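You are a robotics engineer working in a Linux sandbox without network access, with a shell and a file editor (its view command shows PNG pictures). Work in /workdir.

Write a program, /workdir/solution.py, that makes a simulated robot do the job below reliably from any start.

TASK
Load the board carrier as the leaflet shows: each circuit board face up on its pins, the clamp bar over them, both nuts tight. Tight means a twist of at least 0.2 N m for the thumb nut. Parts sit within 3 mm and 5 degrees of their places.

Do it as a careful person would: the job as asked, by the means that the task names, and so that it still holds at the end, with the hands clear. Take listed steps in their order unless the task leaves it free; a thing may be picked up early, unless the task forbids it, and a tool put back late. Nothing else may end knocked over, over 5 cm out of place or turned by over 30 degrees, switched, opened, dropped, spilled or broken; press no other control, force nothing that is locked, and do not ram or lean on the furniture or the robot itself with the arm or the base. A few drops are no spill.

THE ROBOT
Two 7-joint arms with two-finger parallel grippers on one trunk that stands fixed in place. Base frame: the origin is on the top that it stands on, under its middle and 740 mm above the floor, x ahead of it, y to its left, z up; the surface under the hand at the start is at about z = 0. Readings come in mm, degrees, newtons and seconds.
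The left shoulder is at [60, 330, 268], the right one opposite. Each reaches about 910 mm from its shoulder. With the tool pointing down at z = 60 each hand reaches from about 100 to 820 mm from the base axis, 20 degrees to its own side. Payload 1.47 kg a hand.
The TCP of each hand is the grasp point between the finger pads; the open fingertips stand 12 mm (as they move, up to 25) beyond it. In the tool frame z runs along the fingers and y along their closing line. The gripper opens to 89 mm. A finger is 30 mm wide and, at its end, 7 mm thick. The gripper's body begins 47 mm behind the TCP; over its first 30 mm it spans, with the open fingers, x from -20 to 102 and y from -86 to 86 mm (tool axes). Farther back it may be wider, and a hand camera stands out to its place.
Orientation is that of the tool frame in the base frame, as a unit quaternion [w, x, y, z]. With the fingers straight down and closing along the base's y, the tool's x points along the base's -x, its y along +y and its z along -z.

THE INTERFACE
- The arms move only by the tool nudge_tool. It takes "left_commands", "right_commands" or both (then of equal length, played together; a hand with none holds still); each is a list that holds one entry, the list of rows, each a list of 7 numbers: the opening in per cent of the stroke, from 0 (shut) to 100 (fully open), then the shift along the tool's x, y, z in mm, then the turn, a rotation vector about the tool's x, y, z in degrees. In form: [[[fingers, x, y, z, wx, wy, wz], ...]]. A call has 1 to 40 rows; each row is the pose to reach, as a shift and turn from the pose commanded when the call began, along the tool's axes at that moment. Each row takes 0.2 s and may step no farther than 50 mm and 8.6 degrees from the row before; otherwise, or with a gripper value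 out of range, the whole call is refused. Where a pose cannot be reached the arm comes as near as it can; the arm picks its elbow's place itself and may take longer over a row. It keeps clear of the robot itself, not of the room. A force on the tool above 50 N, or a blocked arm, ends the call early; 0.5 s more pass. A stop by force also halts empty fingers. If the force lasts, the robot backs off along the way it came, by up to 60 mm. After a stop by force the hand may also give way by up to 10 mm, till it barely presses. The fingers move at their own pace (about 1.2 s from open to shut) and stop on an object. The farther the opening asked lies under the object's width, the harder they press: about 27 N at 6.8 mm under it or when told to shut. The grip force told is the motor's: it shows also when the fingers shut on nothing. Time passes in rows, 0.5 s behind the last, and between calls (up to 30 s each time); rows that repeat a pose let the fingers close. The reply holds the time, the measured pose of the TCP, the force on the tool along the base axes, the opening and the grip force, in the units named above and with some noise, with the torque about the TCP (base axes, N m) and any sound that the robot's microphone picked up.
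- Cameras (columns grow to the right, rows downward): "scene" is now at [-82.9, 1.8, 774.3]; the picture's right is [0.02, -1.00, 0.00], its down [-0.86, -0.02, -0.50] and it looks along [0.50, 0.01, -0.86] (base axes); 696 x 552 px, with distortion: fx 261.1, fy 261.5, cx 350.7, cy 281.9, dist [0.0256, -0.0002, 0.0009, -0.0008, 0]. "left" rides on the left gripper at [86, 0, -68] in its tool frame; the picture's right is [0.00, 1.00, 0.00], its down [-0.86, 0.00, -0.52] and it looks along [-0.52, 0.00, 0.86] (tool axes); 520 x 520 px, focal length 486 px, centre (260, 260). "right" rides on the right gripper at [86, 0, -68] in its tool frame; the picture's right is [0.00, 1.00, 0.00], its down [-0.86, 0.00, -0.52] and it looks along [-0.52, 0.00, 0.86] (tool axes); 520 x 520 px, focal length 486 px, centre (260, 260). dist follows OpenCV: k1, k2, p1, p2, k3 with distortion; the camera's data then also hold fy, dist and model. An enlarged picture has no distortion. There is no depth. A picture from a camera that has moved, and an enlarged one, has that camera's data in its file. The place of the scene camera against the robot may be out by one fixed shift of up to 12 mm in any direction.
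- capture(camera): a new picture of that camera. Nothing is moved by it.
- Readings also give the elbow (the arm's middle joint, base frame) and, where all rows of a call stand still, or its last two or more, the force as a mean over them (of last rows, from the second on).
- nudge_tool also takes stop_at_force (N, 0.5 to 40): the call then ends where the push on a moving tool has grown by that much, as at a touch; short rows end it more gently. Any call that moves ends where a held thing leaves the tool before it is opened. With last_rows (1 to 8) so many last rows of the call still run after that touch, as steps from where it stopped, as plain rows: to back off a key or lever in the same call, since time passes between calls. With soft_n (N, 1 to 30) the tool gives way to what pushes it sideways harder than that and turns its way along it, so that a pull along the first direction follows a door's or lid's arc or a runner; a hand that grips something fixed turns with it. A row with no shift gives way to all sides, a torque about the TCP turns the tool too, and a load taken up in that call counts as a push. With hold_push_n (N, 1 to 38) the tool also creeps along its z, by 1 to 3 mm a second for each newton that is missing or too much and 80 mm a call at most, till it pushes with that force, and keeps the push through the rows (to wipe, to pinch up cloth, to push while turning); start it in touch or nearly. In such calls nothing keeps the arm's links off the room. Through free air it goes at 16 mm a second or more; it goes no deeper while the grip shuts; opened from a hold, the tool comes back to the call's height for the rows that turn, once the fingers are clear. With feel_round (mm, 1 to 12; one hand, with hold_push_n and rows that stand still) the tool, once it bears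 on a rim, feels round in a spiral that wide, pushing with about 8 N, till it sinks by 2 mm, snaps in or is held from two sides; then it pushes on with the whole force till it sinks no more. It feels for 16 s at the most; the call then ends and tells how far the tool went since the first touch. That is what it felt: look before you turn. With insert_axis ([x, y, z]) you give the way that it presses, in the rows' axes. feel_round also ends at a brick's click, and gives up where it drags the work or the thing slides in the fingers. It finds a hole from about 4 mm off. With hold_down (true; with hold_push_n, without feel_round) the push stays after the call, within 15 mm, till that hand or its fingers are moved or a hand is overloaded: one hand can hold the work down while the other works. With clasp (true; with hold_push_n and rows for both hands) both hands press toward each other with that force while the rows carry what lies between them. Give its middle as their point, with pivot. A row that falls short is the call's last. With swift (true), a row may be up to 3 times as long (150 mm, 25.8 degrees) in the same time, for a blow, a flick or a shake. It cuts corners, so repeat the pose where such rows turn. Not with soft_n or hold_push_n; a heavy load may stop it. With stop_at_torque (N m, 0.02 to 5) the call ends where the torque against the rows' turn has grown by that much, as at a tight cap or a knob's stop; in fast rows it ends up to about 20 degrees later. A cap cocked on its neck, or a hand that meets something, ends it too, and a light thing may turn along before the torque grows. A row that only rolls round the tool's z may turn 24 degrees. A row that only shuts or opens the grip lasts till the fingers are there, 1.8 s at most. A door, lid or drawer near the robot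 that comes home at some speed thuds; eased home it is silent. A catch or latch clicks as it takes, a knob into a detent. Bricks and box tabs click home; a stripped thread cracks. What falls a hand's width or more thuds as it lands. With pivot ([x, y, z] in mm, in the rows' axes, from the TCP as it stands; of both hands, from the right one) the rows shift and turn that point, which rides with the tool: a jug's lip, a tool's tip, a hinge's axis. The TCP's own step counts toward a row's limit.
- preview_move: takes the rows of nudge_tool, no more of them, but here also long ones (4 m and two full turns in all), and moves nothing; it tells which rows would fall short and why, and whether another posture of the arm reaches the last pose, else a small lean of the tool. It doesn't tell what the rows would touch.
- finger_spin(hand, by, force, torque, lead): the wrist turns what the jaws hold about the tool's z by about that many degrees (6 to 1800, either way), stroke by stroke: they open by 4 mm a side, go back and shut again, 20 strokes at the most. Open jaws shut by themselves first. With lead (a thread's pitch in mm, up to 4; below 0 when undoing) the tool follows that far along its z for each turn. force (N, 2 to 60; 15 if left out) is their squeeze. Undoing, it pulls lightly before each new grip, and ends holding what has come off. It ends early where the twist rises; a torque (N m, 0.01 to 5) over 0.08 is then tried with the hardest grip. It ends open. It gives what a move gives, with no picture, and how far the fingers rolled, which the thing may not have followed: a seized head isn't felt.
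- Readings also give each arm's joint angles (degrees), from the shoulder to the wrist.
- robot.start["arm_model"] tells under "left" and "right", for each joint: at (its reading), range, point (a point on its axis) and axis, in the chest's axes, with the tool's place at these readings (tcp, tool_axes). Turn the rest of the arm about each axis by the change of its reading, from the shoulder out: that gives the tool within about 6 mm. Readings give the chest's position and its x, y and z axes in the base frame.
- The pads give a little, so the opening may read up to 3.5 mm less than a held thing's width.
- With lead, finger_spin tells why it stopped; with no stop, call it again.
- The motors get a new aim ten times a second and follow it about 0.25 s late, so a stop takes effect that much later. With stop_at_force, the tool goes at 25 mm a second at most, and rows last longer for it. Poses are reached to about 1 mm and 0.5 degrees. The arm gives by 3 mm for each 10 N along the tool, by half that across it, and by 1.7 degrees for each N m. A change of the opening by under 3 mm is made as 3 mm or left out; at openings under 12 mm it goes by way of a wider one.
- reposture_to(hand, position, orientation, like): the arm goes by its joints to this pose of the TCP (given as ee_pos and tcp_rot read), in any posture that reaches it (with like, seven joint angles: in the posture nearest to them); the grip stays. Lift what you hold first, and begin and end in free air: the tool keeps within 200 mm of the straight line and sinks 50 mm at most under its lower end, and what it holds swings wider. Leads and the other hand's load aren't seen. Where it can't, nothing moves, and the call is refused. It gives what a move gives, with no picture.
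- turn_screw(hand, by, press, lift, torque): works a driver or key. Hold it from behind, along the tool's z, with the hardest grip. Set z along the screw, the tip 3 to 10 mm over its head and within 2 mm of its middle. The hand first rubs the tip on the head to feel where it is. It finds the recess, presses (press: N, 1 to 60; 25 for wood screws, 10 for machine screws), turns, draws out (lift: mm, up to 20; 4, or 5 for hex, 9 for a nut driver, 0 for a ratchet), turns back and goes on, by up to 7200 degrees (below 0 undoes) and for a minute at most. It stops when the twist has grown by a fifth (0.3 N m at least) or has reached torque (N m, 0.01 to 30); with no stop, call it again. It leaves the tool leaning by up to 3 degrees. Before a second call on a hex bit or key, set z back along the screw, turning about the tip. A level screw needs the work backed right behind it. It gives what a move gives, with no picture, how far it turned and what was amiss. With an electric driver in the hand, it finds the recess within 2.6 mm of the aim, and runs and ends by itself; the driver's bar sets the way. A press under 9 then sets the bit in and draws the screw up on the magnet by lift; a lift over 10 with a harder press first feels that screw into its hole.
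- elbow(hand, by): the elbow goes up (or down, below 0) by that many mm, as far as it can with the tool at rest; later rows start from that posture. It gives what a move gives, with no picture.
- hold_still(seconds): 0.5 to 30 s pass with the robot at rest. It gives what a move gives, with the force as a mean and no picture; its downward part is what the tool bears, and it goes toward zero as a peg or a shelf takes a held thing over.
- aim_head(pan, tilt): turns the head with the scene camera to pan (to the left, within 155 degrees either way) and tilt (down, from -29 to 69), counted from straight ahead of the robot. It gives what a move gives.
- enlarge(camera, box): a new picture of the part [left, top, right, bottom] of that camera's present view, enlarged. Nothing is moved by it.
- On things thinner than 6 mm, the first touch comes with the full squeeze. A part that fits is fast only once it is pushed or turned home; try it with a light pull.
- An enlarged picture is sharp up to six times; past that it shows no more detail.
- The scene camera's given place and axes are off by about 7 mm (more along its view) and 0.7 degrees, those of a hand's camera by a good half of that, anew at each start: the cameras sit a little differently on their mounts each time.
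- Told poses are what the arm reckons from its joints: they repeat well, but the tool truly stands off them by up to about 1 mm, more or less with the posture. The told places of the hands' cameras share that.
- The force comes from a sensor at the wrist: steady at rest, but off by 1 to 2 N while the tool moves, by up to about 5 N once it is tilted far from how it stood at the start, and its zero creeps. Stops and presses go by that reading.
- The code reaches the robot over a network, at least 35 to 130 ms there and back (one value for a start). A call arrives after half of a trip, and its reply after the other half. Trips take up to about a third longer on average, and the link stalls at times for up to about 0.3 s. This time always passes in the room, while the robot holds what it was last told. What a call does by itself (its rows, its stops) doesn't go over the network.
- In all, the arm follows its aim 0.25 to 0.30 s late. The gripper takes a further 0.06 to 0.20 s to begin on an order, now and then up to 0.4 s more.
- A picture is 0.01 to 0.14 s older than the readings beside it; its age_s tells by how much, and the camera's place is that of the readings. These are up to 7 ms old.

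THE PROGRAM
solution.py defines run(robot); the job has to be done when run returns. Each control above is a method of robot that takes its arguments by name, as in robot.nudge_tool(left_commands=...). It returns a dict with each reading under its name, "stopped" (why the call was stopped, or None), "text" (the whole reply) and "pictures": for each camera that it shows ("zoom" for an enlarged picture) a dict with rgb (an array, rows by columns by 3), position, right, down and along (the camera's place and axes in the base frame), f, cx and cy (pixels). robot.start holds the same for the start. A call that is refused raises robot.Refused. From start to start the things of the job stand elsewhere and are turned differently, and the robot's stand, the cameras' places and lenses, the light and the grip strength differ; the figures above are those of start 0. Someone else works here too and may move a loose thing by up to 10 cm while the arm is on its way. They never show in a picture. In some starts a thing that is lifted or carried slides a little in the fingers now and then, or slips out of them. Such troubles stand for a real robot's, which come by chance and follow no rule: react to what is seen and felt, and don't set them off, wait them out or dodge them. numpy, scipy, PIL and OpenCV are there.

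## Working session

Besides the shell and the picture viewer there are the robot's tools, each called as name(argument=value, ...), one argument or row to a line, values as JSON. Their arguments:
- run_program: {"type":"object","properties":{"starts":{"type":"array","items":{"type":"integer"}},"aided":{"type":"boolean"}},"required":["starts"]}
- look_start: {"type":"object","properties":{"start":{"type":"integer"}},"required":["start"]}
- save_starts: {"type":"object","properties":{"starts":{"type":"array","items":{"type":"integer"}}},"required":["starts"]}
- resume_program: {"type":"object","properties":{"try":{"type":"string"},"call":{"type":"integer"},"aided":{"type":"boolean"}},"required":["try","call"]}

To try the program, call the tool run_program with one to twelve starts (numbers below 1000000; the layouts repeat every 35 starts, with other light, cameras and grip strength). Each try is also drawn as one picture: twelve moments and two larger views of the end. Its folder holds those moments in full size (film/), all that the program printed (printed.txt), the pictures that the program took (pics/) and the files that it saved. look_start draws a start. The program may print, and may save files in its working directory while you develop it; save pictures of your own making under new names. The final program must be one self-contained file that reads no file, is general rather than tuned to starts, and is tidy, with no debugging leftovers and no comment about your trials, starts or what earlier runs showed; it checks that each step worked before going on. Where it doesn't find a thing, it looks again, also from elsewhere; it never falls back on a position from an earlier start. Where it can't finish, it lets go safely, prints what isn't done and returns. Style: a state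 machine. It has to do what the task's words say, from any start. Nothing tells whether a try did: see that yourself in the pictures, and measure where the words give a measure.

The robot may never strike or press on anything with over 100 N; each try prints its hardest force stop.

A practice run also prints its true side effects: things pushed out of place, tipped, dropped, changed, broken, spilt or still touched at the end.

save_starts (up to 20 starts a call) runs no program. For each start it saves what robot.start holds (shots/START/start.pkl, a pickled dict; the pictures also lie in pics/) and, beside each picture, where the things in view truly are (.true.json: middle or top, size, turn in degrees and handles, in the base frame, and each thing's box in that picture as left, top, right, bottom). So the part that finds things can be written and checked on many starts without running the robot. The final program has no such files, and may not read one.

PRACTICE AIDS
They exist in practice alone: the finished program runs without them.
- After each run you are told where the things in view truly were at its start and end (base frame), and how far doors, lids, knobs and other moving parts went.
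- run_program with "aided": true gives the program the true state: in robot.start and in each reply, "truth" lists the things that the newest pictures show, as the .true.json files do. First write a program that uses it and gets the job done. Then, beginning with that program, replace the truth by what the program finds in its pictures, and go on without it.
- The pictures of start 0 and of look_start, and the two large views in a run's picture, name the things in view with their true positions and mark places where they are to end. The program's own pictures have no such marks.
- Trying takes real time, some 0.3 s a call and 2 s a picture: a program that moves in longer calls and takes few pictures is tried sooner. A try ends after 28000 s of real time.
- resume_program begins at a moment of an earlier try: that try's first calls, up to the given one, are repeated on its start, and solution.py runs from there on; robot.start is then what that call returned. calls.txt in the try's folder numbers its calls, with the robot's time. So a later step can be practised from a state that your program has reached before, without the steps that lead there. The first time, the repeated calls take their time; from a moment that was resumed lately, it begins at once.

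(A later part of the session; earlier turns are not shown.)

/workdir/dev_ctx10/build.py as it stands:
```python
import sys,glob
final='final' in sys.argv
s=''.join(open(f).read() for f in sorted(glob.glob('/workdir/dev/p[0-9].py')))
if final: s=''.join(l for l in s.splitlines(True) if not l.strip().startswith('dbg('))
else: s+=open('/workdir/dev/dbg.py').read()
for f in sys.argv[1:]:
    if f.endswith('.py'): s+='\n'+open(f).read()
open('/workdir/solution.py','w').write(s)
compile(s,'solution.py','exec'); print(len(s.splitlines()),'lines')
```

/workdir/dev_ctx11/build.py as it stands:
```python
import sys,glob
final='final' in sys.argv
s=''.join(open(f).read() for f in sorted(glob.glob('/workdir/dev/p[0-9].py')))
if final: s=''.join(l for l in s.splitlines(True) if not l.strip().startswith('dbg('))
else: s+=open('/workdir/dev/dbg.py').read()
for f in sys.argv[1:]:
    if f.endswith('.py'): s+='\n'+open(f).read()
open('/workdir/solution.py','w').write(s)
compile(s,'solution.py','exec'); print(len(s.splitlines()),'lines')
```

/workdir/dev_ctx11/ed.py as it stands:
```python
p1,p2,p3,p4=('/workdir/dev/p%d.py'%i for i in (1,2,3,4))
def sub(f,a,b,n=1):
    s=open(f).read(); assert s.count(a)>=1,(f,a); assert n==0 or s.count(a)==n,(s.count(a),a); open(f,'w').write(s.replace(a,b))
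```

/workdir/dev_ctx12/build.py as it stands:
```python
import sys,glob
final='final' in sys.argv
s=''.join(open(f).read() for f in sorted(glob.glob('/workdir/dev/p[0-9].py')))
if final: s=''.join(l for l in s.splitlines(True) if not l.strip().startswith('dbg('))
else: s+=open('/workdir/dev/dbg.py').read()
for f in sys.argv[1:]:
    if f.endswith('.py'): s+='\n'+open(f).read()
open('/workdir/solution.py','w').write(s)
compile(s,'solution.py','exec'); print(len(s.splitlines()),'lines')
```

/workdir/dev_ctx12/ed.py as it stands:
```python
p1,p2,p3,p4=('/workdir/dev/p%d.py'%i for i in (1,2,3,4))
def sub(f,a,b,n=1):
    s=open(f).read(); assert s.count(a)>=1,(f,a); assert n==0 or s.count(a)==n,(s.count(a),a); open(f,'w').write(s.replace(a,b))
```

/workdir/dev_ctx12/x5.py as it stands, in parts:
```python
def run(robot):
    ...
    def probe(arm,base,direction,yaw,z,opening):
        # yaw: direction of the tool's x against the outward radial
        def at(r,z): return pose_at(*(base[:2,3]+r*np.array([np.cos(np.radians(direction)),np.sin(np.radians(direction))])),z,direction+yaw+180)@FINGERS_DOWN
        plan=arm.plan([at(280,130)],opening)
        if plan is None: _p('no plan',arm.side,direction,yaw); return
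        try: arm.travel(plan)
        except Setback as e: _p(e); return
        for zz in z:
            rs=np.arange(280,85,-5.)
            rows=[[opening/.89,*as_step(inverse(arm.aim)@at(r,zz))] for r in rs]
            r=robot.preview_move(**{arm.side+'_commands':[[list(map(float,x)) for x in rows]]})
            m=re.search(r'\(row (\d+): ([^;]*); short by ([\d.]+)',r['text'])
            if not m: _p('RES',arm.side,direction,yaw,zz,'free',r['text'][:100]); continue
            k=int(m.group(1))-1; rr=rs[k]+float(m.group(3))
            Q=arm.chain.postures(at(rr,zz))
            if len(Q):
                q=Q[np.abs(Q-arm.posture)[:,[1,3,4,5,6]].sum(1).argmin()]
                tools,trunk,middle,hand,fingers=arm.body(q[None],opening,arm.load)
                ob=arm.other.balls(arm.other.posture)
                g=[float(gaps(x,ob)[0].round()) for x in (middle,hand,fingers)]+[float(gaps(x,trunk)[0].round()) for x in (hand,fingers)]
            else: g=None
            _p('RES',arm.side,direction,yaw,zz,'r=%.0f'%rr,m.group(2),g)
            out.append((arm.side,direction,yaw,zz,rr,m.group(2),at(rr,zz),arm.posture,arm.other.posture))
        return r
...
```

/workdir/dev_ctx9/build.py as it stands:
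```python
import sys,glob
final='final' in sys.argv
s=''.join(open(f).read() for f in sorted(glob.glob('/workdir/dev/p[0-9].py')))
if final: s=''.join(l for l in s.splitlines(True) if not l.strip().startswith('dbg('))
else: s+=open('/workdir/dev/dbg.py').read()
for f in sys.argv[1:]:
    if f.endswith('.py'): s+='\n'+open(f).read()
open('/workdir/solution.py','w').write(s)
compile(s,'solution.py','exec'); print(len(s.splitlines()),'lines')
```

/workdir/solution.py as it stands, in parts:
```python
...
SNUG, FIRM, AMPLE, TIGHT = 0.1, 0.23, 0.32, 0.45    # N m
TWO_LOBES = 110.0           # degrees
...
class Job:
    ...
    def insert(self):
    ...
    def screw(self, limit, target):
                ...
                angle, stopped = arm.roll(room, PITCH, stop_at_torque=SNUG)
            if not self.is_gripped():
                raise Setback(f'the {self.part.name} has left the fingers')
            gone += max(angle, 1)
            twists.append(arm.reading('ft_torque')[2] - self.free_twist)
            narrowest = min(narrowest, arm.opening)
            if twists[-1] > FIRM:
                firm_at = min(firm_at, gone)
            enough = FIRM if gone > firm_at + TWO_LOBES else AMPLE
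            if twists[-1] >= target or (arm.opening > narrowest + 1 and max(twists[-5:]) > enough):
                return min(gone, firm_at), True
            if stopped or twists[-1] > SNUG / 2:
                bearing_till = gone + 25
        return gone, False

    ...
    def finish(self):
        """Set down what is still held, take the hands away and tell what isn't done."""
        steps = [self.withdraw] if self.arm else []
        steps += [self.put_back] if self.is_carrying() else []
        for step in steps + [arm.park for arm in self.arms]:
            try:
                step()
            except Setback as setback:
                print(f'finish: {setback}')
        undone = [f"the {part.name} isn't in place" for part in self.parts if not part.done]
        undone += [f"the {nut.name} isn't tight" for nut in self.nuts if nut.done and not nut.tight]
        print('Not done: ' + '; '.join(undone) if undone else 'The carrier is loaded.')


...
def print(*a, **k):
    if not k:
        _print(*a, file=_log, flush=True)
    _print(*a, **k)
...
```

resume_program(
  try="051_start357",
  call=355,
)

```text
start 357: the program ran to its end; ended at 733 s after 76 calls; force stops 0; side effects: none; picture: runs/054_start357/film.png
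truly, at the start (base frame, mm): board carrier middle [257.0, 97.0, 20.0], turned 153.0 degrees; narrow circuit board middle [382.0, 402.0, 16.0], turned -90.0 degrees; large circuit board middle [259.0, -200.0, 16.0], turned -70.0 degrees; small circuit board middle [286.0, 402.0, 16.0], turned -90.0 degrees; square circuit board middle [382.0, 318.0, 16.0], turned -90.0 degrees; square circuit board middle [349.0, -167.0, 16.0], turned 110.0 degrees; narrow circuit board middle [287.0, -279.0, 16.0], turned 110.0 degrees; large circuit board middle [286.0, 318.0, 16.0], turned 90.0 degrees; small circuit board middle [378.0, -246.0, 16.0], turned 110.0 degrees; clamp bar middle [490.0, 94.0, 6.0], turned -86.0 degrees; thumb nut middle [538.0, 372.0, 9.0], turned 33.0 degrees; thumb nut middle [534.0, -221.0, 9.0], turned -178.0 degrees; leaflet middle [650.0, 76.0, 133.0], turned -84.0 degrees; board rest middle [318.0, -223.0, 8.0], turned -70.0 degrees; board rest middle [334.0, 360.0, 8.0], turned -90.0 degrees
truly, at the end (base frame, mm): board carrier middle [257.0, 96.0, 20.0], turned 153.0 degrees; narrow circuit board middle [334.0, 7.0, 22.0], turned 153.0 degrees; large circuit board middle [272.0, 39.0, 22.0], turned 153.0 degrees; small circuit board middle [215.0, 81.0, 22.0], turned 153.0 degrees; square circuit board middle [152.0, 113.0, 22.0], turned 153.0 degrees; square circuit board middle [362.0, 79.0, 22.0], turned -27.0 degrees; narrow circuit board middle [305.0, 121.0, 22.0], turned -27.0 degrees; large circuit board middle [242.0, 153.0, 22.0], turned -27.0 degrees; small circuit board middle [175.0, 175.0, 22.0], turned -27.0 degrees; clamp bar middle [257.0, 96.0, 29.0], turned -27.0 degrees; thumb nut middle [127.0, 163.0, 43.0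], turned 21.0 degrees; thumb nut middle [387.0, 29.0, 44.0], turned -36.0 degrees
The carrier is loaded.
```

```bash
cd /workdir && sed -n '/STATE WIND/,$p' runs/054_start357/log.txt | grep "roll\|STATE WIND\|wound" | sed -E 's/.*roll (-?[0-9]+) .* o ([0-9.]+) .*T \[.* ([-0-9.]+) *\] q.*/\1:\2:\3/' | tr '\n' ' ' | cut -c1-1500
```

```text
STATE WIND first nut t=628 call 0 6:26.5:0.01 6:26.5:0.01 6:26.5:0.02 6:26.5:0.02 6:26.5:0.03 255:26.5:0.05 6:26.5:0.02 -295:35.7:0. 6:26.9:0.04 6:26.9:0.01 6:26.9:0.04 6:26.9:0.02 78:24.8:-0.03 6:24.8:0.05 6:24.8:0.05 6:24.8:0.06 6:24.8:0.05 6:24.8:0.05 6:24.8:0.03 6:24.8:0.07 6:24.8:0.05 6:24.8:0.09 6:24.8:0.12 6:24.8:0.1 6:24.8:0.12 6:24.8:0.18 6:25.2:0.14 6:25.2:0.18 6:25.2:0.1 6:25.2:0.14 6:25.2:0.15 6:25.2:0.24 6:25.2:0.16 6:25.2:0.22 6:25.2:0.27 6:25.6:0.27 6:26.5:0.2 6:26.9:0.22 6:26.9:0.16 6:26.9:0.11 6:26.5:0.05 6:25.6:-0.04 6:24.8:0.17 6:25.2:0.36 6:25.2:0.26 6:26.0:0.24    wound 507.27267890284406 True STATE WIND second nut t=710 call 59 6:26.5:-0.09 6:26.0:-0.19 6:25.2:-0.05 6:25.6:0.29 6:26.5:0.27 6:26.9:0.2 6:26.9:0.14 6:26.9:0.1 6:26.5:-0.01 6:25.6:-0.13 6:25.2:0.35 6:26.0:0.22 6:26.5:0.19    wound 24.0 True 
```

```bash
cd /workdir && python dev/build.py final && python dev/lint.py; rm -rf dev_ctx13; cp -r dev dev_ctx13; tail -8 runs/054_start357/calls.txt | cut -c1-300; grep -n "dbg\|open(\|pickle\|truth\|start [0-9]" solution.py | head; sed -n 1,40p solution.py
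```

```text
1863 lines
unused local outline camera
False 1863
424 723.1 s nudge_tool
425 724.3 s nudge_tool
426 725.5 s nudge_tool
427 726.8 s nudge_tool
428 728.2 s nudge_tool
429 729.6 s nudge_tool
430 729.6 s capture
431 733.1 s reposture_to
"""Load the board carrier: eight circuit boards on their pins, the clamp bar, two thumb nuts.

Things are found by matching edge models to the pictures. The scene camera gives the overview;
the hand cameras, calibrated on the carrier, guide each grasp and each fit. Arm postures are
planned against a sphere model of the robot, the leaflet and the cabinet beside the bench.
Lengths are in mm, angles in degrees, and poses are 4 x 4 matrices.
"""
from copy import copy
from dataclasses import dataclass, replace
from enum import Enum, auto
from itertools import islice, product
from operator import itemgetter

import cv2
import numpy as np
from scipy.ndimage import map_coordinates, maximum_filter
from scipy.optimize import linear_sum_assignment
from scipy.spatial.transform import Rotation


# ---------------------------------------------------------------- poses

def turn(vector):
    """The rotation matrix of a rotation vector."""
    return cv2.Rodrigues(np.radians(np.asarray(vector, float)))[0]


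def pose_at(x=0.0, y=0.0, z=0.0, yaw=0.0):
    pose = np.eye(4)
    pose[:3, :3], pose[:3, 3] = turn([0, 0, yaw]), (x, y, z)
    return pose


def turned(vector):
    pose = np.eye(4)
    pose[:3, :3] = turn(vector)
    return pose


def inverse(pose):
```

```bash
cd /workdir && sed -n 84,102p dev/p4.py
```

```text
@dataclass(eq=False)
class Part:
    name: str
    kind: str
    seat: np.ndarray            # in the carrier's frame
    side: int = 0               # where it waits: 1 on the left, -1 on the right
    home: np.ndarray = None     # where it was first seen
    place: np.ndarray = None    # where it was last known to be
    form: str = None            # its kind, and how it lies there unless that is the right way up
    seen: bool = False
    done: bool = False
    tight: bool = False

    @property
    def shape(self):
        return SHAPES[self.form or self.kind]
```

```bash
cd /workdir && python - <<'EOF'
import sys
sys.path.insert(0,'/workdir/dev')
from ed import *
sub(p4, """    tight: bool = False

    @property
    def shape""", """    tight: bool = False
    twist: float = 0.0          # that a nut took when it was last turned home

    @property
    def shape""")
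sub(p4, """            enough = FIRM if gone > firm_at + TWO_LOBES else AMPLE
            if twists[-1] >= target or (arm.opening > narrowest + 1 and max(twists[-5:]) > enough):
                return min(gone, firm_at), True
""", """            peak, enough = max(twists[-5:]), FIRM if gone > firm_at + TWO_LOBES else AMPLE
            if twists[-1] >= target or (arm.opening > narrowest + 1 and peak > enough):
                self.part.twist = peak
                return min(gone, firm_at), True
""")
sub(p4, """        print('Not done: ' + '; '.join(undone) if undone else 'The carrier is loaded.')
""", """        twists = ' and '.join(f'{nut.twist:.2f}' for nut in self.nuts)
        print('Not done: ' + '; '.join(undone) if undone else f'The carrier is loaded; the nuts took {twists} N m.')
""")
EOF
python dev/build.py final && python dev/lint.py; awk 'length>120' solution.py | wc -l; python -c "import solution"; rm -rf dev_ctx13; cp -r dev dev_ctx13; cp solution.py final_candidate.py; grep -n "self.nuts =" -B3 -A3 solution.py
```

```text
1866 lines
unused local outline camera
False 1866
0
1178-                      for index, (kind, _, _, side) in enumerate(PADS)]
1179-        self.parts += [Part('clamp bar', 'bar', BAR_SEAT), Part('first nut', 'nut', nut_seat(-1)),
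1180-                       Part('second nut', 'nut', nut_seat(1))]
1181:        self.boards, self.bar, self.nuts = self.parts[:-3], self.parts[-3], self.parts[-2:]
1182-        self.part = self.arm = self.grip = self.in_hand = self.carrier = self.scene_error = None
1183-        self.scene, self.reviewed = [], False
1184-        self.misses = []        # kinds and places where a close look found no such part
```

run_program(
  starts=[388,392,397,398,399,402,404,408,409,413,415,418],
)

```text
start 388: the program ran to its end; ended at 682 s after 425 calls; force stops 0; side effects: none; picture: runs/055_start388/film.png
truly, at the start (base frame, mm): board carrier middle [273.0, -31.0, 20.0], turned -97.0 degrees; narrow circuit board middle [459.0, 322.0, 16.0], turned -84.0 degrees; large circuit board middle [203.0, -283.0, 16.0], turned -105.0 degrees; small circuit board middle [364.0, 312.0, 16.0], turned -84.0 degrees; square circuit board middle [468.0, 239.0, 16.0], turned -84.0 degrees; square circuit board middle [295.0, -308.0, 16.0], turned 75.0 degrees; narrow circuit board middle [181.0, -364.0, 16.0], turned 75.0 degrees; large circuit board middle [373.0, 228.0, 16.0], turned 96.0 degrees; small circuit board middle [273.0, -389.0, 16.0], turned 75.0 degrees; clamp bar middle [461.0, -122.0, 6.0], turned -94.0 degrees; thumb nut middle [513.0, 81.0, 9.0], turned -126.0 degrees; thumb nut middle [527.0, -342.0, 9.0], turned 161.0 degrees; board rest middle [416.0, 275.0, 8.0], turned -84.0 degrees; board rest middle [238.0, -336.0, 8.0], turned -105.0 degrees; leaflet middle [669.0, -37.0, 133.0], turned -90.0 degrees
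truly, at the end (base frame, mm): board carrier middle [273.0, -31.0, 20.0], turned -97.0 degrees; narrow circuit board middle [330.0, 72.0, 22.0], turned -97.0 degrees; large circuit board middle [322.0, 2.0, 22.0], turned -97.0 degrees; small circuit board middle [302.0, -66.0, 22.0], turned -97.0 degrees; square circuit board middle [294.0, -135.0, 22.0], turned -97.0 degrees; square circuit board middle [253.0, 73.0, 22.0], turned 83.0 degrees; narrow circuit board middle [234.0, 5.0, 22.0], turned 83.0 degrees; large circuit board middle [225.0, -65.0, 22.0], turned 83.0 degrees; small circuit board middle [228.0, -135.0, 22.0], turned 83.0 degrees; clamp bar middle [273.0, -30.0, 29.0], turned -97.0 degrees; thumb nut middle [291.0, 114.0, 44.0], turned 14.0 degrees; thumb nut middle [255.0, -176.0, 43.0], turned -131.0 degrees
grasp: the left hand fell short: None
verify: the first nut isn't in its seat
verify: the first nut isn't in its seat
The carrier is loaded; the nuts took 0.41 and 0.36 N m.

start 392: the program ran to its end; ended at 813 s after 484 calls; force stops 0; side effects: none; picture: runs/055_start392/film.png
truly, at the start (base frame, mm): board carrier middle [257.0, 97.0, 20.0], turned 153.0 degrees; narrow circuit board middle [382.0, 402.0, 16.0], turned -90.0 degrees; large circuit board middle [259.0, -200.0, 16.0], turned -70.0 degrees; small circuit board middle [286.0, 402.0, 16.0], turned -90.0 degrees; square circuit board middle [382.0, 318.0, 16.0], turned -90.0 degrees; square circuit board middle [349.0, -167.0, 16.0], turned 110.0 degrees; narrow circuit board middle [287.0, -279.0, 16.0], turned 110.0 degrees; large circuit board middle [286.0, 318.0, 16.0], turned 90.0 degrees; small circuit board middle [378.0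, -246.0, 16.0], turned 110.0 degrees; clamp bar middle [490.0, 94.0, 6.0], turned -86.0 degrees; thumb nut middle [538.0, 372.0, 9.0], turned 33.0 degrees; thumb nut middle [534.0, -221.0, 9.0], turned -178.0 degrees; board rest middle [334.0, 360.0, 8.0], turned -90.0 degrees; leaflet middle [650.0, 76.0, 133.0], turned -84.0 degrees; board rest middle [318.0, -223.0, 8.0], turned -70.0 degrees
truly, at the end (base frame, mm): board carrier middle [257.0, 96.0, 20.0], turned 153.0 degrees; narrow circuit board middle [334.0, 7.0, 22.0], turned 152.0 degrees; large circuit board middle [272.0, 39.0, 22.0], turned 153.0 degrees; small circuit board middle [215.0, 81.0, 22.0], turned 153.0 degrees; square circuit board middle [152.0, 113.0, 22.0], turned 153.0 degrees; square circuit board middle [362.0, 79.0, 22.0], turned -27.0 degrees; narrow circuit board middle [305.0, 121.0, 22.0], turned -27.0 degrees; large circuit board middle [243.0, 153.0, 22.0], turned -27.0 degrees; small circuit board middle [175.0, 176.0, 22.0], turned -27.0 degrees; clamp bar middle [257.0, 96.0, 28.0], turned -27.0 degrees; thumb nut middle [127.0, 163.0, 43.0], turned 49.0 degrees; thumb nut middle [387.0, 30.0, 43.0], turned -45.0 degrees
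carry: the left arm was stopped: stopped (left hand): the held thing left the tool; the commanded pose is now the measured one
The carrier is loaded; the nuts took 0.38 and 0.36 N m.

start 397: the program ran to its end; ended at 664 s after 392 calls; force stops 0; side effects: none; picture: runs/055_start397/film.png
truly, at the start (base frame, mm): board carrier middle [349.0, 30.0, 20.0], turned -91.0 degrees; narrow circuit board middle [416.0, 370.0, 16.0], turned -104.0 degrees; large circuit board middle [344.0, -227.0, 16.0], turned -122.0 degrees; small circuit board middle [322.0, 393.0, 16.0], turned -104.0 degrees; square circuit board middle [396.0, 288.0, 16.0], turned -104.0 degrees; square circuit board middle [426.0, -277.0, 16.0], turned 58.0 degrees; narrow circuit board middle [300.0, -298.0, 16.0], turned 58.0 degrees; large circuit board middle [302.0, 311.0, 16.0], turned 76.0 degrees; small circuit board middle [382.0, -348.0, 16.0], turned 58.0 degrees; clamp bar middle [476.0, 25.0, 6.0], turned -90.0 degrees; thumb nut middle [514.0, 269.0, 9.0], turned 112.0 degrees; thumb nut middle [524.0, -54.0, 9.0], turned -39.0 degrees; board rest middle [363.0, -287.0, 8.0], turned -122.0 degrees; leaflet middle [655.0, 25.0, 133.0], turned -90.0 degrees; board rest middle [359.0, 341.0, 8.0], turned -104.0 degrees
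truly, at the end (base frame, mm): board carrier middle [349.0, 30.0, 20.0], turned -91.0 degrees; narrow circuit board middle [395.0, 138.0, 22.0], turned -91.0 degrees; large circuit board middle [394.0, 68.0, 22.0], turned -91.0 degrees; small circuit board middle [381.0, -2.0, 22.0], turned -91.0 degrees; square circuit board middle [380.0, -72.0, 22.0], turned -91.0 degrees; square circuit board middle [318.0, 132.0, 22.0], turned 89.0 degrees; narrow circuit board middle [305.0, 62.0, 22.0], turned 89.0 degrees; large circuit board middle [304.0, -8.0, 22.0], turned 89.0 degrees; small circuit board middle [314.0, -78.0, 22.0], turned 89.0 degrees; clamp bar middle [349.0, 30.0, 28.0], turned -91.0 degrees; thumb nut middle [351.0, 176.0, 43.0], turned 154.0 degrees; thumb nut middle [346.0, -116.0, 43.0], turned -21.0 degrees
The carrier is loaded; the nuts took 0.30 and 0.24 N m.

start 398: the program ran to its end; ended at 842 s after 531 calls; force stops 0; side effects: none; picture: runs/055_start398/film.png
truly, at the start (base frame, mm): board carrier middle [326.0, 88.0, 20.0], turned -89.0 degrees; narrow circuit board middle [441.0, 450.0, 16.0], turned -67.0 degrees; large circuit board middle [389.0, -144.0, 16.0], turned -91.0 degrees; small circuit board middle [353.0, 412.0, 16.0], turned -67.0 degrees; square circuit board middle [474.0, 373.0, 16.0], turned -67.0 degrees; square circuit board middle [485.0, -146.0, 16.0], turned 89.0 degrees; narrow circuit board middle [388.0, -228.0, 16.0], turned 89.0 degrees; large circuit board middle [386.0, 335.0, 16.0], turned 113.0 degrees; small circuit board middle [484.0, -230.0, 16.0], turned 89.0 degrees; clamp bar middle [458.0, 80.0, 6.0], turned -90.0 degrees; thumb nut middle [253.0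, 336.0, 9.0], turned -66.0 degrees; thumb nut middle [520.0, -14.0, 9.0], turned 179.0 degrees; board rest middle [413.0, 393.0, 8.0], turned -67.0 degrees; board rest middle [437.0, -187.0, 8.0], turned -91.0 degrees; leaflet middle [659.0, 118.0, 133.0], turned -90.0 degrees
truly, at the end (base frame, mm): board carrier middle [326.0, 88.0, 20.0], turned -89.0 degrees; narrow circuit board middle [368.0, 198.0, 22.0], turned -89.0 degrees; large circuit board middle [369.0, 128.0, 22.0], turned -89.0 degrees; small circuit board middle [359.0, 58.0, 22.0], turned -89.0 degrees; square circuit board middle [361.0, -13.0, 22.0], turned -89.0 degrees; square circuit board middle [291.0, 189.0, 22.0], turned 91.0 degrees; narrow circuit board middle [281.0, 118.0, 22.0], turned 91.0 degrees; large circuit board middle [283.0, 48.0, 22.0], turned 91.0 degrees; small circuit board middle [295.0, -21.0, 22.0], turned 91.0 degrees; clamp bar middle [326.0, 88.0, 29.0], turned -89.0 degrees; thumb nut middle [323.0, 234.0, 44.0], turned 51.0 degrees; thumb nut middle [328.0, -58.0, 43.0], turned 58.0 degrees; leaflet middle [659.0, 118.0, 133.0], turned -90.0 degrees
carry: the left arm was stopped: stopped (left hand): the held thing left the tool; the commanded pose is now the measured one
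grasp: the first nut has been moved
approach: the first nut isn't where it was
grasp: the right hand fell short: stopped in row 5 (right hand): the held thing left the tool; the commanded pose is now the measured one
The carrier is loaded; the nuts took 0.29 and 0.35 N m.

start 399: the program ran to its end; ended at 706 s after 424 calls; force stops 0; side effects: none; picture: runs/055_start399/film.png
truly, at the start (base frame, mm): board carrier middle [326.0, 58.0, 20.0], turned -90.0 degrees; narrow circuit board middle [358.0, 370.0, 16.0], turned -95.0 degrees; large circuit board middle [210.0, -228.0, 16.0], turned -68.0 degrees; small circuit board middle [263.0, 379.0, 16.0], turned -95.0 degrees; square circuit board middle [350.0, 286.0, 16.0], turned -95.0 degrees; square circuit board middle [299.0, -192.0, 16.0], turned 112.0 degrees; narrow circuit board middle [241.0, -306.0, 16.0], turned 112.0 degrees; large circuit board middle [255.0, 295.0, 16.0], turned 85.0 degrees; small circuit board middle [331.0, -270.0, 16.0], turned 112.0 degrees; clamp bar middle [462.0, 56.0, 6.0], turned 95.0 degrees; thumb nut middle [512.0, 383.0, 9.0], turned 39.0 degrees; thumb nut middle [554.0, -186.0, 9.0], turned -46.0 degrees; board rest middle [307.0, 333.0, 8.0], turned -95.0 degrees; leaflet middle [611.0, 79.0, 133.0], turned -90.0 degrees; board rest middle [270.0, -249.0, 8.0], turned -68.0 degrees
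truly, at the end (base frame, mm): board carrier middle [326.0, 58.0, 20.0], turned -90.0 degrees; narrow circuit board middle [370.0, 168.0, 22.0], turned -90.0 degrees; large circuit board middle [370.0, 98.0, 22.0], turned -90.0 degrees; small circuit board middle [359.0, 28.0, 22.0], turned -90.0 degrees; square circuit board middle [360.0, -43.0, 22.0], turned -90.0 degrees; square circuit board middle [293.0, 159.0, 22.0], turned 90.0 degrees; narrow circuit board middle [282.0, 89.0, 22.0], turned 90.0 degrees; large circuit board middle [282.0, 19.0, 22.0], turned 90.0 degrees; small circuit board middle [294.0, -51.0, 22.0], turned 90.0 degrees; clamp bar middle [327.0, 59.0, 29.0], turned 90.0 degrees; thumb nut middle [325.0, 204.0, 44.0], turned 137.0 degrees; thumb nut middle [327.0, -88.0, 43.0], turned 169.0 degrees; leaflet middle [611.0, 79.0, 133.0], turned -90.0 degrees
approach: the first nut isn't where it was
The carrier is loaded; the nuts took 0.29 and 0.35 N m.

start 402: the program ran to its end; ended at 624 s after 382 calls; force stops 0; side effects: none; picture: runs/055_start402/film.png
truly, at the start (base frame, mm): board carrier middle [282.0, -28.0, 20.0], turned -97.0 degrees; narrow circuit board middle [289.0, 338.0, 16.0], turned -85.0 degrees; large circuit board middle [308.0, -276.0, 16.0], turned -115.0 degrees; small circuit board middle [193.0, 329.0, 16.0], turned -85.0 degrees; square circuit board middle [296.0, 254.0, 16.0], turned -85.0 degrees; square circuit board middle [396.0, -317.0, 16.0], turned 65.0 degrees; narrow circuit board middle [273.0, -352.0, 16.0], turned 65.0 degrees; large circuit board middle [201.0, 246.0, 16.0], turned 95.0 degrees; small circuit board middle [360.0, -393.0, 16.0], turned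 65.0 degrees; clamp bar middle [500.0, -122.0, 6.0], turned 94.0 degrees; thumb nut middle [419.0, 298.0, 9.0], turned 15.0 degrees; thumb nut middle [573.0, -327.0, 9.0], turned 153.0 degrees; leaflet middle [641.0, -52.0, 133.0], turned -91.0 degrees; board rest middle [245.0, 292.0, 8.0], turned -85.0 degrees; board rest middle [334.0, -334.0, 8.0], turned -115.0 degrees
truly, at the end (base frame, mm): board carrier middle [282.0, -28.0, 20.0], turned -97.0 degrees; narrow circuit board middle [340.0, 75.0, 22.0], turned -97.0 degrees; large circuit board middle [331.0, 5.0, 22.0], turned -97.0 degrees; small circuit board middle [311.0, -63.0, 22.0], turned -97.0 degrees; square circuit board middle [303.0, -132.0, 22.0], turned -97.0 degrees; square circuit board middle [262.0, 77.0, 22.0], turned 83.0 degrees; narrow circuit board middle [243.0, 9.0, 22.0], turned 83.0 degrees; large circuit board middle [234.0, -61.0, 22.0], turned 83.0 degrees; small circuit board middle [236.0, -132.0, 22.0], turned 83.0 degrees; clamp bar middle [283.0, -28.0, 29.0], turned 83.0 degrees; thumb nut middle [300.0, 117.0, 43.0], turned 49.0 degrees; thumb nut middle [264.0, -173.0, 43.0], turned 75.0 degrees
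verify: the first nut isn't in its seat
The carrier is loaded; the nuts took 0.43 and 0.42 N m.

start 404: the program ran to its end; ended at 703 s after 419 calls; force stops 0; side effects: none; picture: runs/055_start404/film.png
truly, at the start (base frame, mm): board carrier middle [285.0, 17.0, 20.0], turned -83.0 degrees; narrow circuit board middle [321.0, 338.0, 16.0], turned -87.0 degrees; large circuit board middle [275.0, -217.0, 16.0], turned -88.0 degrees; small circuit board middle [225.0, 333.0, 16.0], turned -87.0 degrees; square circuit board middle [326.0, 255.0, 16.0], turned -87.0 degrees; square circuit board middle [371.0, -213.0, 16.0], turned 92.0 degrees; narrow circuit board middle [278.0, -301.0, 16.0], turned 92.0 degrees; large circuit board middle [230.0, 249.0, 16.0], turned 93.0 degrees; small circuit board middle [374.0, -297.0, 16.0], turned 92.0 degrees; clamp bar middle [444.0, 47.0, 6.0], turned -89.0 degrees; thumb nut middle [468.0, 365.0, 9.0], turned 3.0 degrees; thumb nut middle [277.0, -390.0, 9.0], turned 22.0 degrees; leaflet middle [607.0, -11.0, 133.0], turned -94.0 degrees; board rest middle [325.0, -257.0, 8.0], turned -88.0 degrees; board rest middle [275.0, 294.0, 8.0], turned -87.0 degrees
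truly, at the end (base frame, mm): board carrier middle [284.0, 18.0, 20.0], turned -83.0 degrees; narrow circuit board middle [314.0, 131.0, 22.0], turned -83.0 degrees; large circuit board middle [323.0, 62.0, 22.0], turned -83.0 degrees; small circuit board middle [321.0, -9.0, 22.0], turned -83.0 degrees; square circuit board middle [330.0, -79.0, 22.0], turned -83.0 degrees; square circuit board middle [239.0, 113.0, 22.0], turned 97.0 degrees; narrow circuit board middle [237.0, 43.0, 22.0], turned 97.0 degrees; large circuit board middle [246.0, -27.0, 22.0], turned 98.0 degrees; small circuit board middle [265.0, -95.0, 22.0], turned 97.0 degrees; clamp bar middle [285.0, 18.0, 29.0], turned -83.0 degrees; thumb nut middle [266.0, 162.0, 44.0], turned 43.0 degrees; thumb nut middle [303.0, -127.0, 43.0], turned 132.0 degrees
verify: the first nut isn't in its seat
verify: the first nut isn't in its seat
The carrier is loaded; the nuts took 0.37 and 0.38 N m.

start 408: the program ran to its end; ended at 608 s after 375 calls; force stops 0; side effects: none; picture: runs/055_start408/film.png
truly, at the start (base frame, mm): board carrier middle [302.0, 113.0, 20.0], turned -95.0 degrees; narrow circuit board middle [326.0, 456.0, 16.0], turned -77.0 degrees; large circuit board middle [214.0, -137.0, 16.0], turned -108.0 degrees; square circuit board middle [345.0, 374.0, 16.0], turned -77.0 degrees; square circuit board middle [305.0, -166.0, 16.0], turned 72.0 degrees; narrow circuit board middle [188.0, -217.0, 16.0], turned 72.0 degrees; large circuit board middle [252.0, 352.0, 16.0], turned 103.0 degrees; small circuit board middle [279.0, -246.0, 16.0], turned 72.0 degrees; clamp bar middle [462.0, 274.0, 6.0], turned -86.0 degrees; thumb nut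 middle [519.0, 325.0, 9.0], turned -102.0 degrees; thumb nut middle [448.0, 45.0, 9.0], turned -175.0 degrees; leaflet middle [621.0, 72.0, 133.0], turned -87.0 degrees; board rest middle [289.0, 404.0, 8.0], turned -77.0 degrees; board rest middle [247.0, -192.0, 8.0], turned -108.0 degrees
truly, at the end (base frame, mm): board carrier middle [302.0, 112.0, 20.0], turned -95.0 degrees; narrow circuit board middle [355.0, 217.0, 22.0], turned -95.0 degrees; large circuit board middle [349.0, 147.0, 22.0], turned -95.0 degrees; small circuit board middle [332.0, 78.0, 22.0], turned -94.0 degrees; square circuit board middle [326.0, 8.0, 22.0], turned -95.0 degrees; square circuit board middle [277.0, 216.0, 22.0], turned 85.0 degrees; narrow circuit board middle [260.0, 146.0, 22.0], turned 85.0 degrees; large circuit board middle [255.0, 77.0, 22.0], turned 85.0 degrees; small circuit board middle [260.0, 6.0, 22.0], turned 85.0 degrees; clamp bar middle [302.0, 112.0, 29.0], turned -95.0 degrees; thumb nut middle [314.0, 258.0, 44.0], turned -3.0 degrees; thumb nut middle [290.0, -33.0, 43.0], turned -175.0 degrees
The carrier is loaded; the nuts took 0.51 and 0.43 N m.

start 409: the program ran to its end; ended at 645 s after 383 calls; force stops 0; side effects: none; picture: runs/055_start409/film.png
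truly, at the start (base frame, mm): board carrier middle [266.0, -16.0, 20.0], turned 90.0 degrees; narrow circuit board middle [294.0, 332.0, 16.0], turned -85.0 degrees; large circuit board middle [274.0, -288.0, 16.0], turned -116.0 degrees; small circuit board middle [198.0, 325.0, 16.0], turned -85.0 degrees; square circuit board middle [300.0, 249.0, 16.0], turned -85.0 degrees; square circuit board middle [360.0, -329.0, 16.0], turned 64.0 degrees; narrow circuit board middle [237.0, -363.0, 16.0], turned 64.0 degrees; large circuit board middle [205.0, 241.0, 16.0], turned 95.0 degrees; small circuit board middle [324.0, -405.0, 16.0], turned 64.0 degrees; clamp bar middle [450.0, 52.0, 6.0], turned -94.0 degrees; thumb nut middle [549.0, 244.0, 9.0], turned -26.0 degrees; thumb nut middle [459.0, -155.0, 9.0], turned -12.0 degrees; leaflet middle [631.0, -77.0, 133.0], turned -97.0 degrees; board rest middle [249.0, 287.0, 8.0], turned -85.0 degrees; board rest middle [299.0, -346.0, 8.0], turned -116.0 degrees
truly, at the end (base frame, mm): board carrier middle [265.0, -17.0, 20.0], turned 90.0 degrees; narrow circuit board middle [221.0, -126.0, 22.0], turned 90.0 degrees; large circuit board middle [221.0, -57.0, 22.0], turned 90.0 degrees; small circuit board middle [232.0, 14.0, 22.0], turned 90.0 degrees; square circuit board middle [232.0, 84.0, 22.0], turned 90.0 degrees; square circuit board middle [298.0, -118.0, 22.0], turned -90.0 degrees; narrow circuit board middle [309.0, -49.0, 22.0], turned -90.0 degrees; large circuit board middle [309.0, 22.0, 22.0], turned -90.0 degrees; small circuit board middle [298.0, 92.0, 22.0], turned -90.0 degrees; clamp bar middle [265.0, -18.0, 29.0], turned -90.0 degrees; thumb nut middle [265.0, 129.0, 43.0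], turned -31.0 degrees; thumb nut middle [265.0, -163.0, 44.0], turned 97.0 degrees
The carrier is loaded; the nuts took 0.36 and 0.54 N m.

start 413: the program ran to its end; ended at 718 s after 417 calls; force stops 0; side effects: none; picture: runs/055_start413/film.png
truly, at the start (base frame, mm): board carrier middle [343.0, 34.0, 20.0], turned -88.0 degrees; narrow circuit board middle [387.0, 377.0, 16.0], turned -88.0 degrees; large circuit board middle [203.0, -255.0, 16.0], turned -73.0 degrees; small circuit board middle [291.0, 373.0, 16.0], turned -88.0 degrees; square circuit board middle [390.0, 293.0, 16.0], turned -88.0 degrees; square circuit board middle [295.0, -227.0, 16.0], turned 107.0 degrees; narrow circuit board middle [228.0, -335.0, 16.0], turned 107.0 degrees; large circuit board middle [294.0, 289.0, 16.0], turned 92.0 degrees; small circuit board middle [319.0, -307.0, 16.0], turned 107.0 degrees; clamp bar middle [499.0, 74.0, 6.0], turned -100.0 degrees; thumb nut middle [475.0, 272.0, 9.0], turned 105.0 degrees; thumb nut middle [200.0, 23.0, 9.0], turned 80.0 degrees; board rest middle [341.0, 333.0, 8.0], turned -88.0 degrees; board rest middle [261.0, -281.0, 8.0], turned -73.0 degrees; leaflet middle [665.0, 26.0, 133.0], turned -92.0 degrees
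truly, at the end (base frame, mm): board carrier middle [344.0, 35.0, 20.0], turned -88.0 degrees; narrow circuit board middle [384.0, 145.0, 22.0], turned -88.0 degrees; large circuit board middle [386.0, 76.0, 22.0], turned -88.0 degrees; small circuit board middle [378.0, 5.0, 22.0], turned -88.0 degrees; square circuit board middle [380.0, -65.0, 22.0], turned -88.0 degrees; square circuit board middle [307.0, 134.0, 22.0], turned 92.0 degrees; narrow circuit board middle [299.0, 64.0, 22.0], turned 92.0 degrees; large circuit board middle [301.0, -6.0, 22.0], turned 92.0 degrees; small circuit board middle [315.0, -76.0, 22.0], turned 92.0 degrees; clamp bar middle [344.0, 34.0, 29.0], turned -88.0 degrees; thumb nut middle [338.0, 181.0, 44.0], turned -176.0 degrees; thumb nut middle [349.0, -111.0, 43.0], turned 104.0 degrees
grasp: the second nut doesn't come free
The carrier is loaded; the nuts took 0.45 and 0.34 N m.

start 415: the program ran to its end; ended at 733 s after 465 calls; force stops 0; side effects: none; picture: runs/055_start415/film.png
truly, at the start (base frame, mm): board carrier middle [337.0, 72.0, 20.0], turned -88.0 degrees; narrow circuit board middle [359.0, 387.0, 16.0], turned -119.0 degrees; large circuit board middle [231.0, -186.0, 16.0], turned -121.0 degrees; square circuit board middle [318.0, 314.0, 16.0], turned -119.0 degrees; square circuit board middle [313.0, -235.0, 16.0], turned 59.0 degrees; narrow circuit board middle [187.0, -258.0, 16.0], turned 59.0 degrees; large circuit board middle [234.0, 360.0, 16.0], turned 61.0 degrees; small circuit board middle [270.0, -307.0, 16.0], turned 59.0 degrees; clamp bar middle [471.0, 11.0, 6.0], turned -87.0 degrees; thumb nut middle [478.0, 387.0, 9.0], turned -140.0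 degrees; thumb nut middle [596.0, -188.0, 9.0], turned 81.0 degrees; board rest middle [297.0, 374.0, 8.0], turned -119.0 degrees; leaflet middle [643.0, 74.0, 133.0], turned -84.0 degrees; board rest middle [250.0, -246.0, 8.0], turned -121.0 degrees
truly, at the end (base frame, mm): board carrier middle [336.0, 72.0, 20.0], turned -88.0 degrees; narrow circuit board middle [378.0, 182.0, 22.0], turned -89.0 degrees; large circuit board middle [380.0, 112.0, 22.0], turned -89.0 degrees; small circuit board middle [370.0, 42.0, 22.0], turned -88.0 degrees; square circuit board middle [372.0, -28.0, 22.0], turned -89.0 degrees; square circuit board middle [301.0, 172.0, 22.0], turned 92.0 degrees; narrow circuit board middle [292.0, 101.0, 22.0], turned 92.0 degrees; large circuit board middle [294.0, 32.0, 22.0], turned 92.0 degrees; small circuit board middle [307.0, -38.0, 22.0], turned 91.0 degrees; clamp bar middle [337.0, 72.0, 29.0], turned -89.0 degrees; thumb nut middle [333.0, 218.0, 44.0], turned -55.0 degrees; thumb nut middle [340.0, -74.0, 43.0], turned 0.0 degrees
verify: the first nut isn't in its seat
verify: the first nut isn't in its seat
verify: the first nut isn't in its seat
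The carrier is loaded; the nuts took 0.35 and 0.41 N m.

start 418: the program ran to its end; ended at 1147 s after 706 calls; force stops 0; side effects: none; picture: runs/055_start418/film.png
truly, at the start (base frame, mm): board carrier middle [222.0, -26.0, 20.0], turned 84.0 degrees; narrow circuit board middle [292.0, 333.0, 16.0], turned -93.0 degrees; large circuit board middle [364.0, -307.0, 16.0], turned -90.0 degrees; small circuit board middle [196.0, 339.0, 16.0], turned -93.0 degrees; square circuit board middle [287.0, 249.0, 16.0], turned -93.0 degrees; square circuit board middle [460.0, -306.0, 16.0], turned 90.0 degrees; narrow circuit board middle [365.0, -391.0, 16.0], turned 90.0 degrees; large circuit board middle [192.0, 255.0, 16.0], turned 87.0 degrees; small circuit board middle [461.0, -390.0, 16.0], turned 90.0 degrees; clamp bar middle [460.0, -44.0, 6.0], turned -90.0 degrees; thumb nut middle [442.0, 329.0, 9.0], turned 91.0 degrees; thumb nut middle [406.0, 39.0, 9.0], turned -21.0 degrees; board rest middle [412.0, -349.0, 8.0], turned -90.0 degrees; leaflet middle [616.0, 53.0, 133.0], turned -94.0 degrees; board rest middle [242.0, 294.0, 8.0], turned -93.0 degrees
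truly, at the end (base frame, mm): board carrier middle [222.0, -26.0, 20.0], turned 84.0 degrees; narrow circuit board middle [167.0, -130.0, 22.0], turned 84.0 degrees; large circuit board middle [175.0, -60.0, 22.0], turned 84.0 degrees; small circuit board middle [213.0, 342.0, 16.0], turned -98.0 degrees; square circuit board middle [288.0, 250.0, 16.0], turned -93.0 degrees; square circuit board middle [460.0, -306.0, 16.0], turned 90.0 degrees; narrow circuit board middle [365.0, -391.0, 16.0], turned 90.0 degrees; large circuit board middle [192.0, 255.0, 16.0], turned 87.0 degrees; small circuit board middle [461.0, -390.0, 16.0], turned 90.0 degrees; clamp bar middle [460.0, -44.0, 6.0], turned -90.0 degrees; thumb nut middle [442.0, 329.0, 9.0], turned 91.0 degrees; thumb nut middle [406.0, 39.0, 9.0], turned -21.0 degrees
drag: the right hand can't get up
drag: the right hand can't get up
Not done: the small board on pad 3 isn't in place; the square board on pad 4 isn't in place; the square board on pad 5 isn't in place; the narrow board on pad 6 isn't in place; the large board on pad 7 isn't in place; the small board on pad 8 isn't in place; the clamp bar isn't in place; the first nut isn't in place; the second nut isn't in place
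```

View /workdir/runs/055_start418/film.png

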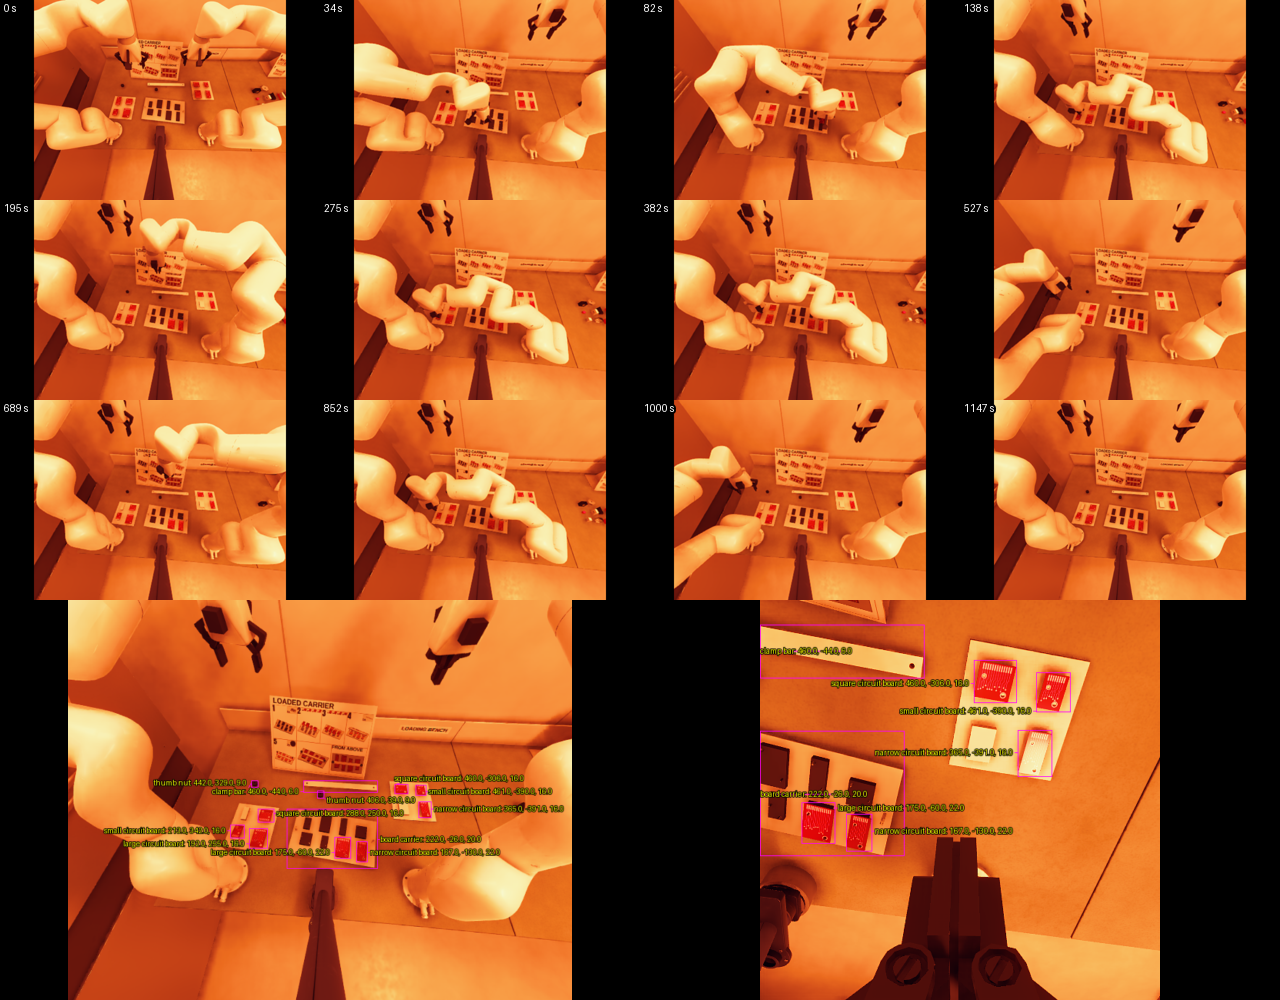

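```bash
cd /workdir; cat runs/055_start418/printed.txt | cut -c1-200 | head -60; awk '{print $1,$2,$4}' runs/055_start418/calls.txt | sed -n '60,150p' | tr '\n' ';' | sed 's/nudge_tool/n/g; s/reposture_to/R/g; s/capture/C/g; s/preview_move/p/g'; ls runs/055_start418 runs/055_start418/pics | head -30
```

```text
drag: the right hand can't get up
drag: the right hand can't get up
Not done: the small board on pad 3 isn't in place; the square board on pad 4 isn't in place; the square board on pad 5 isn't in place; the narrow board on pad 6 isn't in place; the large board on pad 
60 102.9 n;61 104.5 n;62 108.9 R;63 110.0 hold_still;64 110.0 C;65 111.5 n;66 114.3 n;67 115.8 n;68 117.2 n;69 117.3 C;70 120.3 n;71 123.2 R;72 126.3 R;73 127.4 hold_still;74 127.4 C;75 129.7 n;76 131.1 n;77 132.1 n;78 133.9 n;79 134.9 n;80 137.6 n;81 139.2 n;82 141.8 n;83 144.3 R;84 146.8 R;85 149.2 R;86 150.2 hold_still;87 150.3 C;88 153.9 n;89 155.6 R;90 157.5 R;91 159.9 R;92 161.5 R;93 162.5 hold_still;94 162.6 C;95 164.9 n;96 166.2 n;97 167.2 n;98 169.1 n;99 170.0 n;100 172.8 n;101 174.5 n;102 175.8 n;103 178.3 R;104 179.8 R;105 181.6 R;106 183.3 R;107 184.3 hold_still;108 184.3 C;109 188.7 n;110 190.4 R;111 192.3 R;112 194.9 R;113 196.6 R;114 197.6 hold_still;115 197.7 C;116 200.1 n;117 201.5 n;118 202.5 n;119 204.6 n;120 205.8 n;121 208.7 n;122 210.3 n;123 211.6 n;124 214.1 R;125 216.1 R;126 217.8 R;127 219.3 R;128 220.4 hold_still;129 220.4 C;130 224.7 n;131 226.4 R;132 228.2 R;133 230.8 R;134 232.3 R;135 233.4 hold_still;136 233.4 C;137 235.7 n;138 237.1 n;139 238.1 n;140 240.1 n;141 241.1 n;142 244.0 n;143 245.6 n;144 246.9 n;145 249.4 R;146 251.1 R;147 252.8 R;148 254.4 R;149 255.4 hold_still;150 255.5 C;runs/055_start418:
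calls.txt
film
film.png
pics
printed.txt
solution.py

runs/055_start418/pics:
000_left.json
000_left.png
000_right.json
000_right.png
000_scene.json
000_scene.png
005_scene.json
005_scene.png
006_zoom.json
006_zoom.png
007_zoom.json
007_zoom.png
008_zoom.json
008_zoom.png
012_right.json
012_right.png
015_right.json
015_right.png
019_right.json
019_right.png
022_right.json
```

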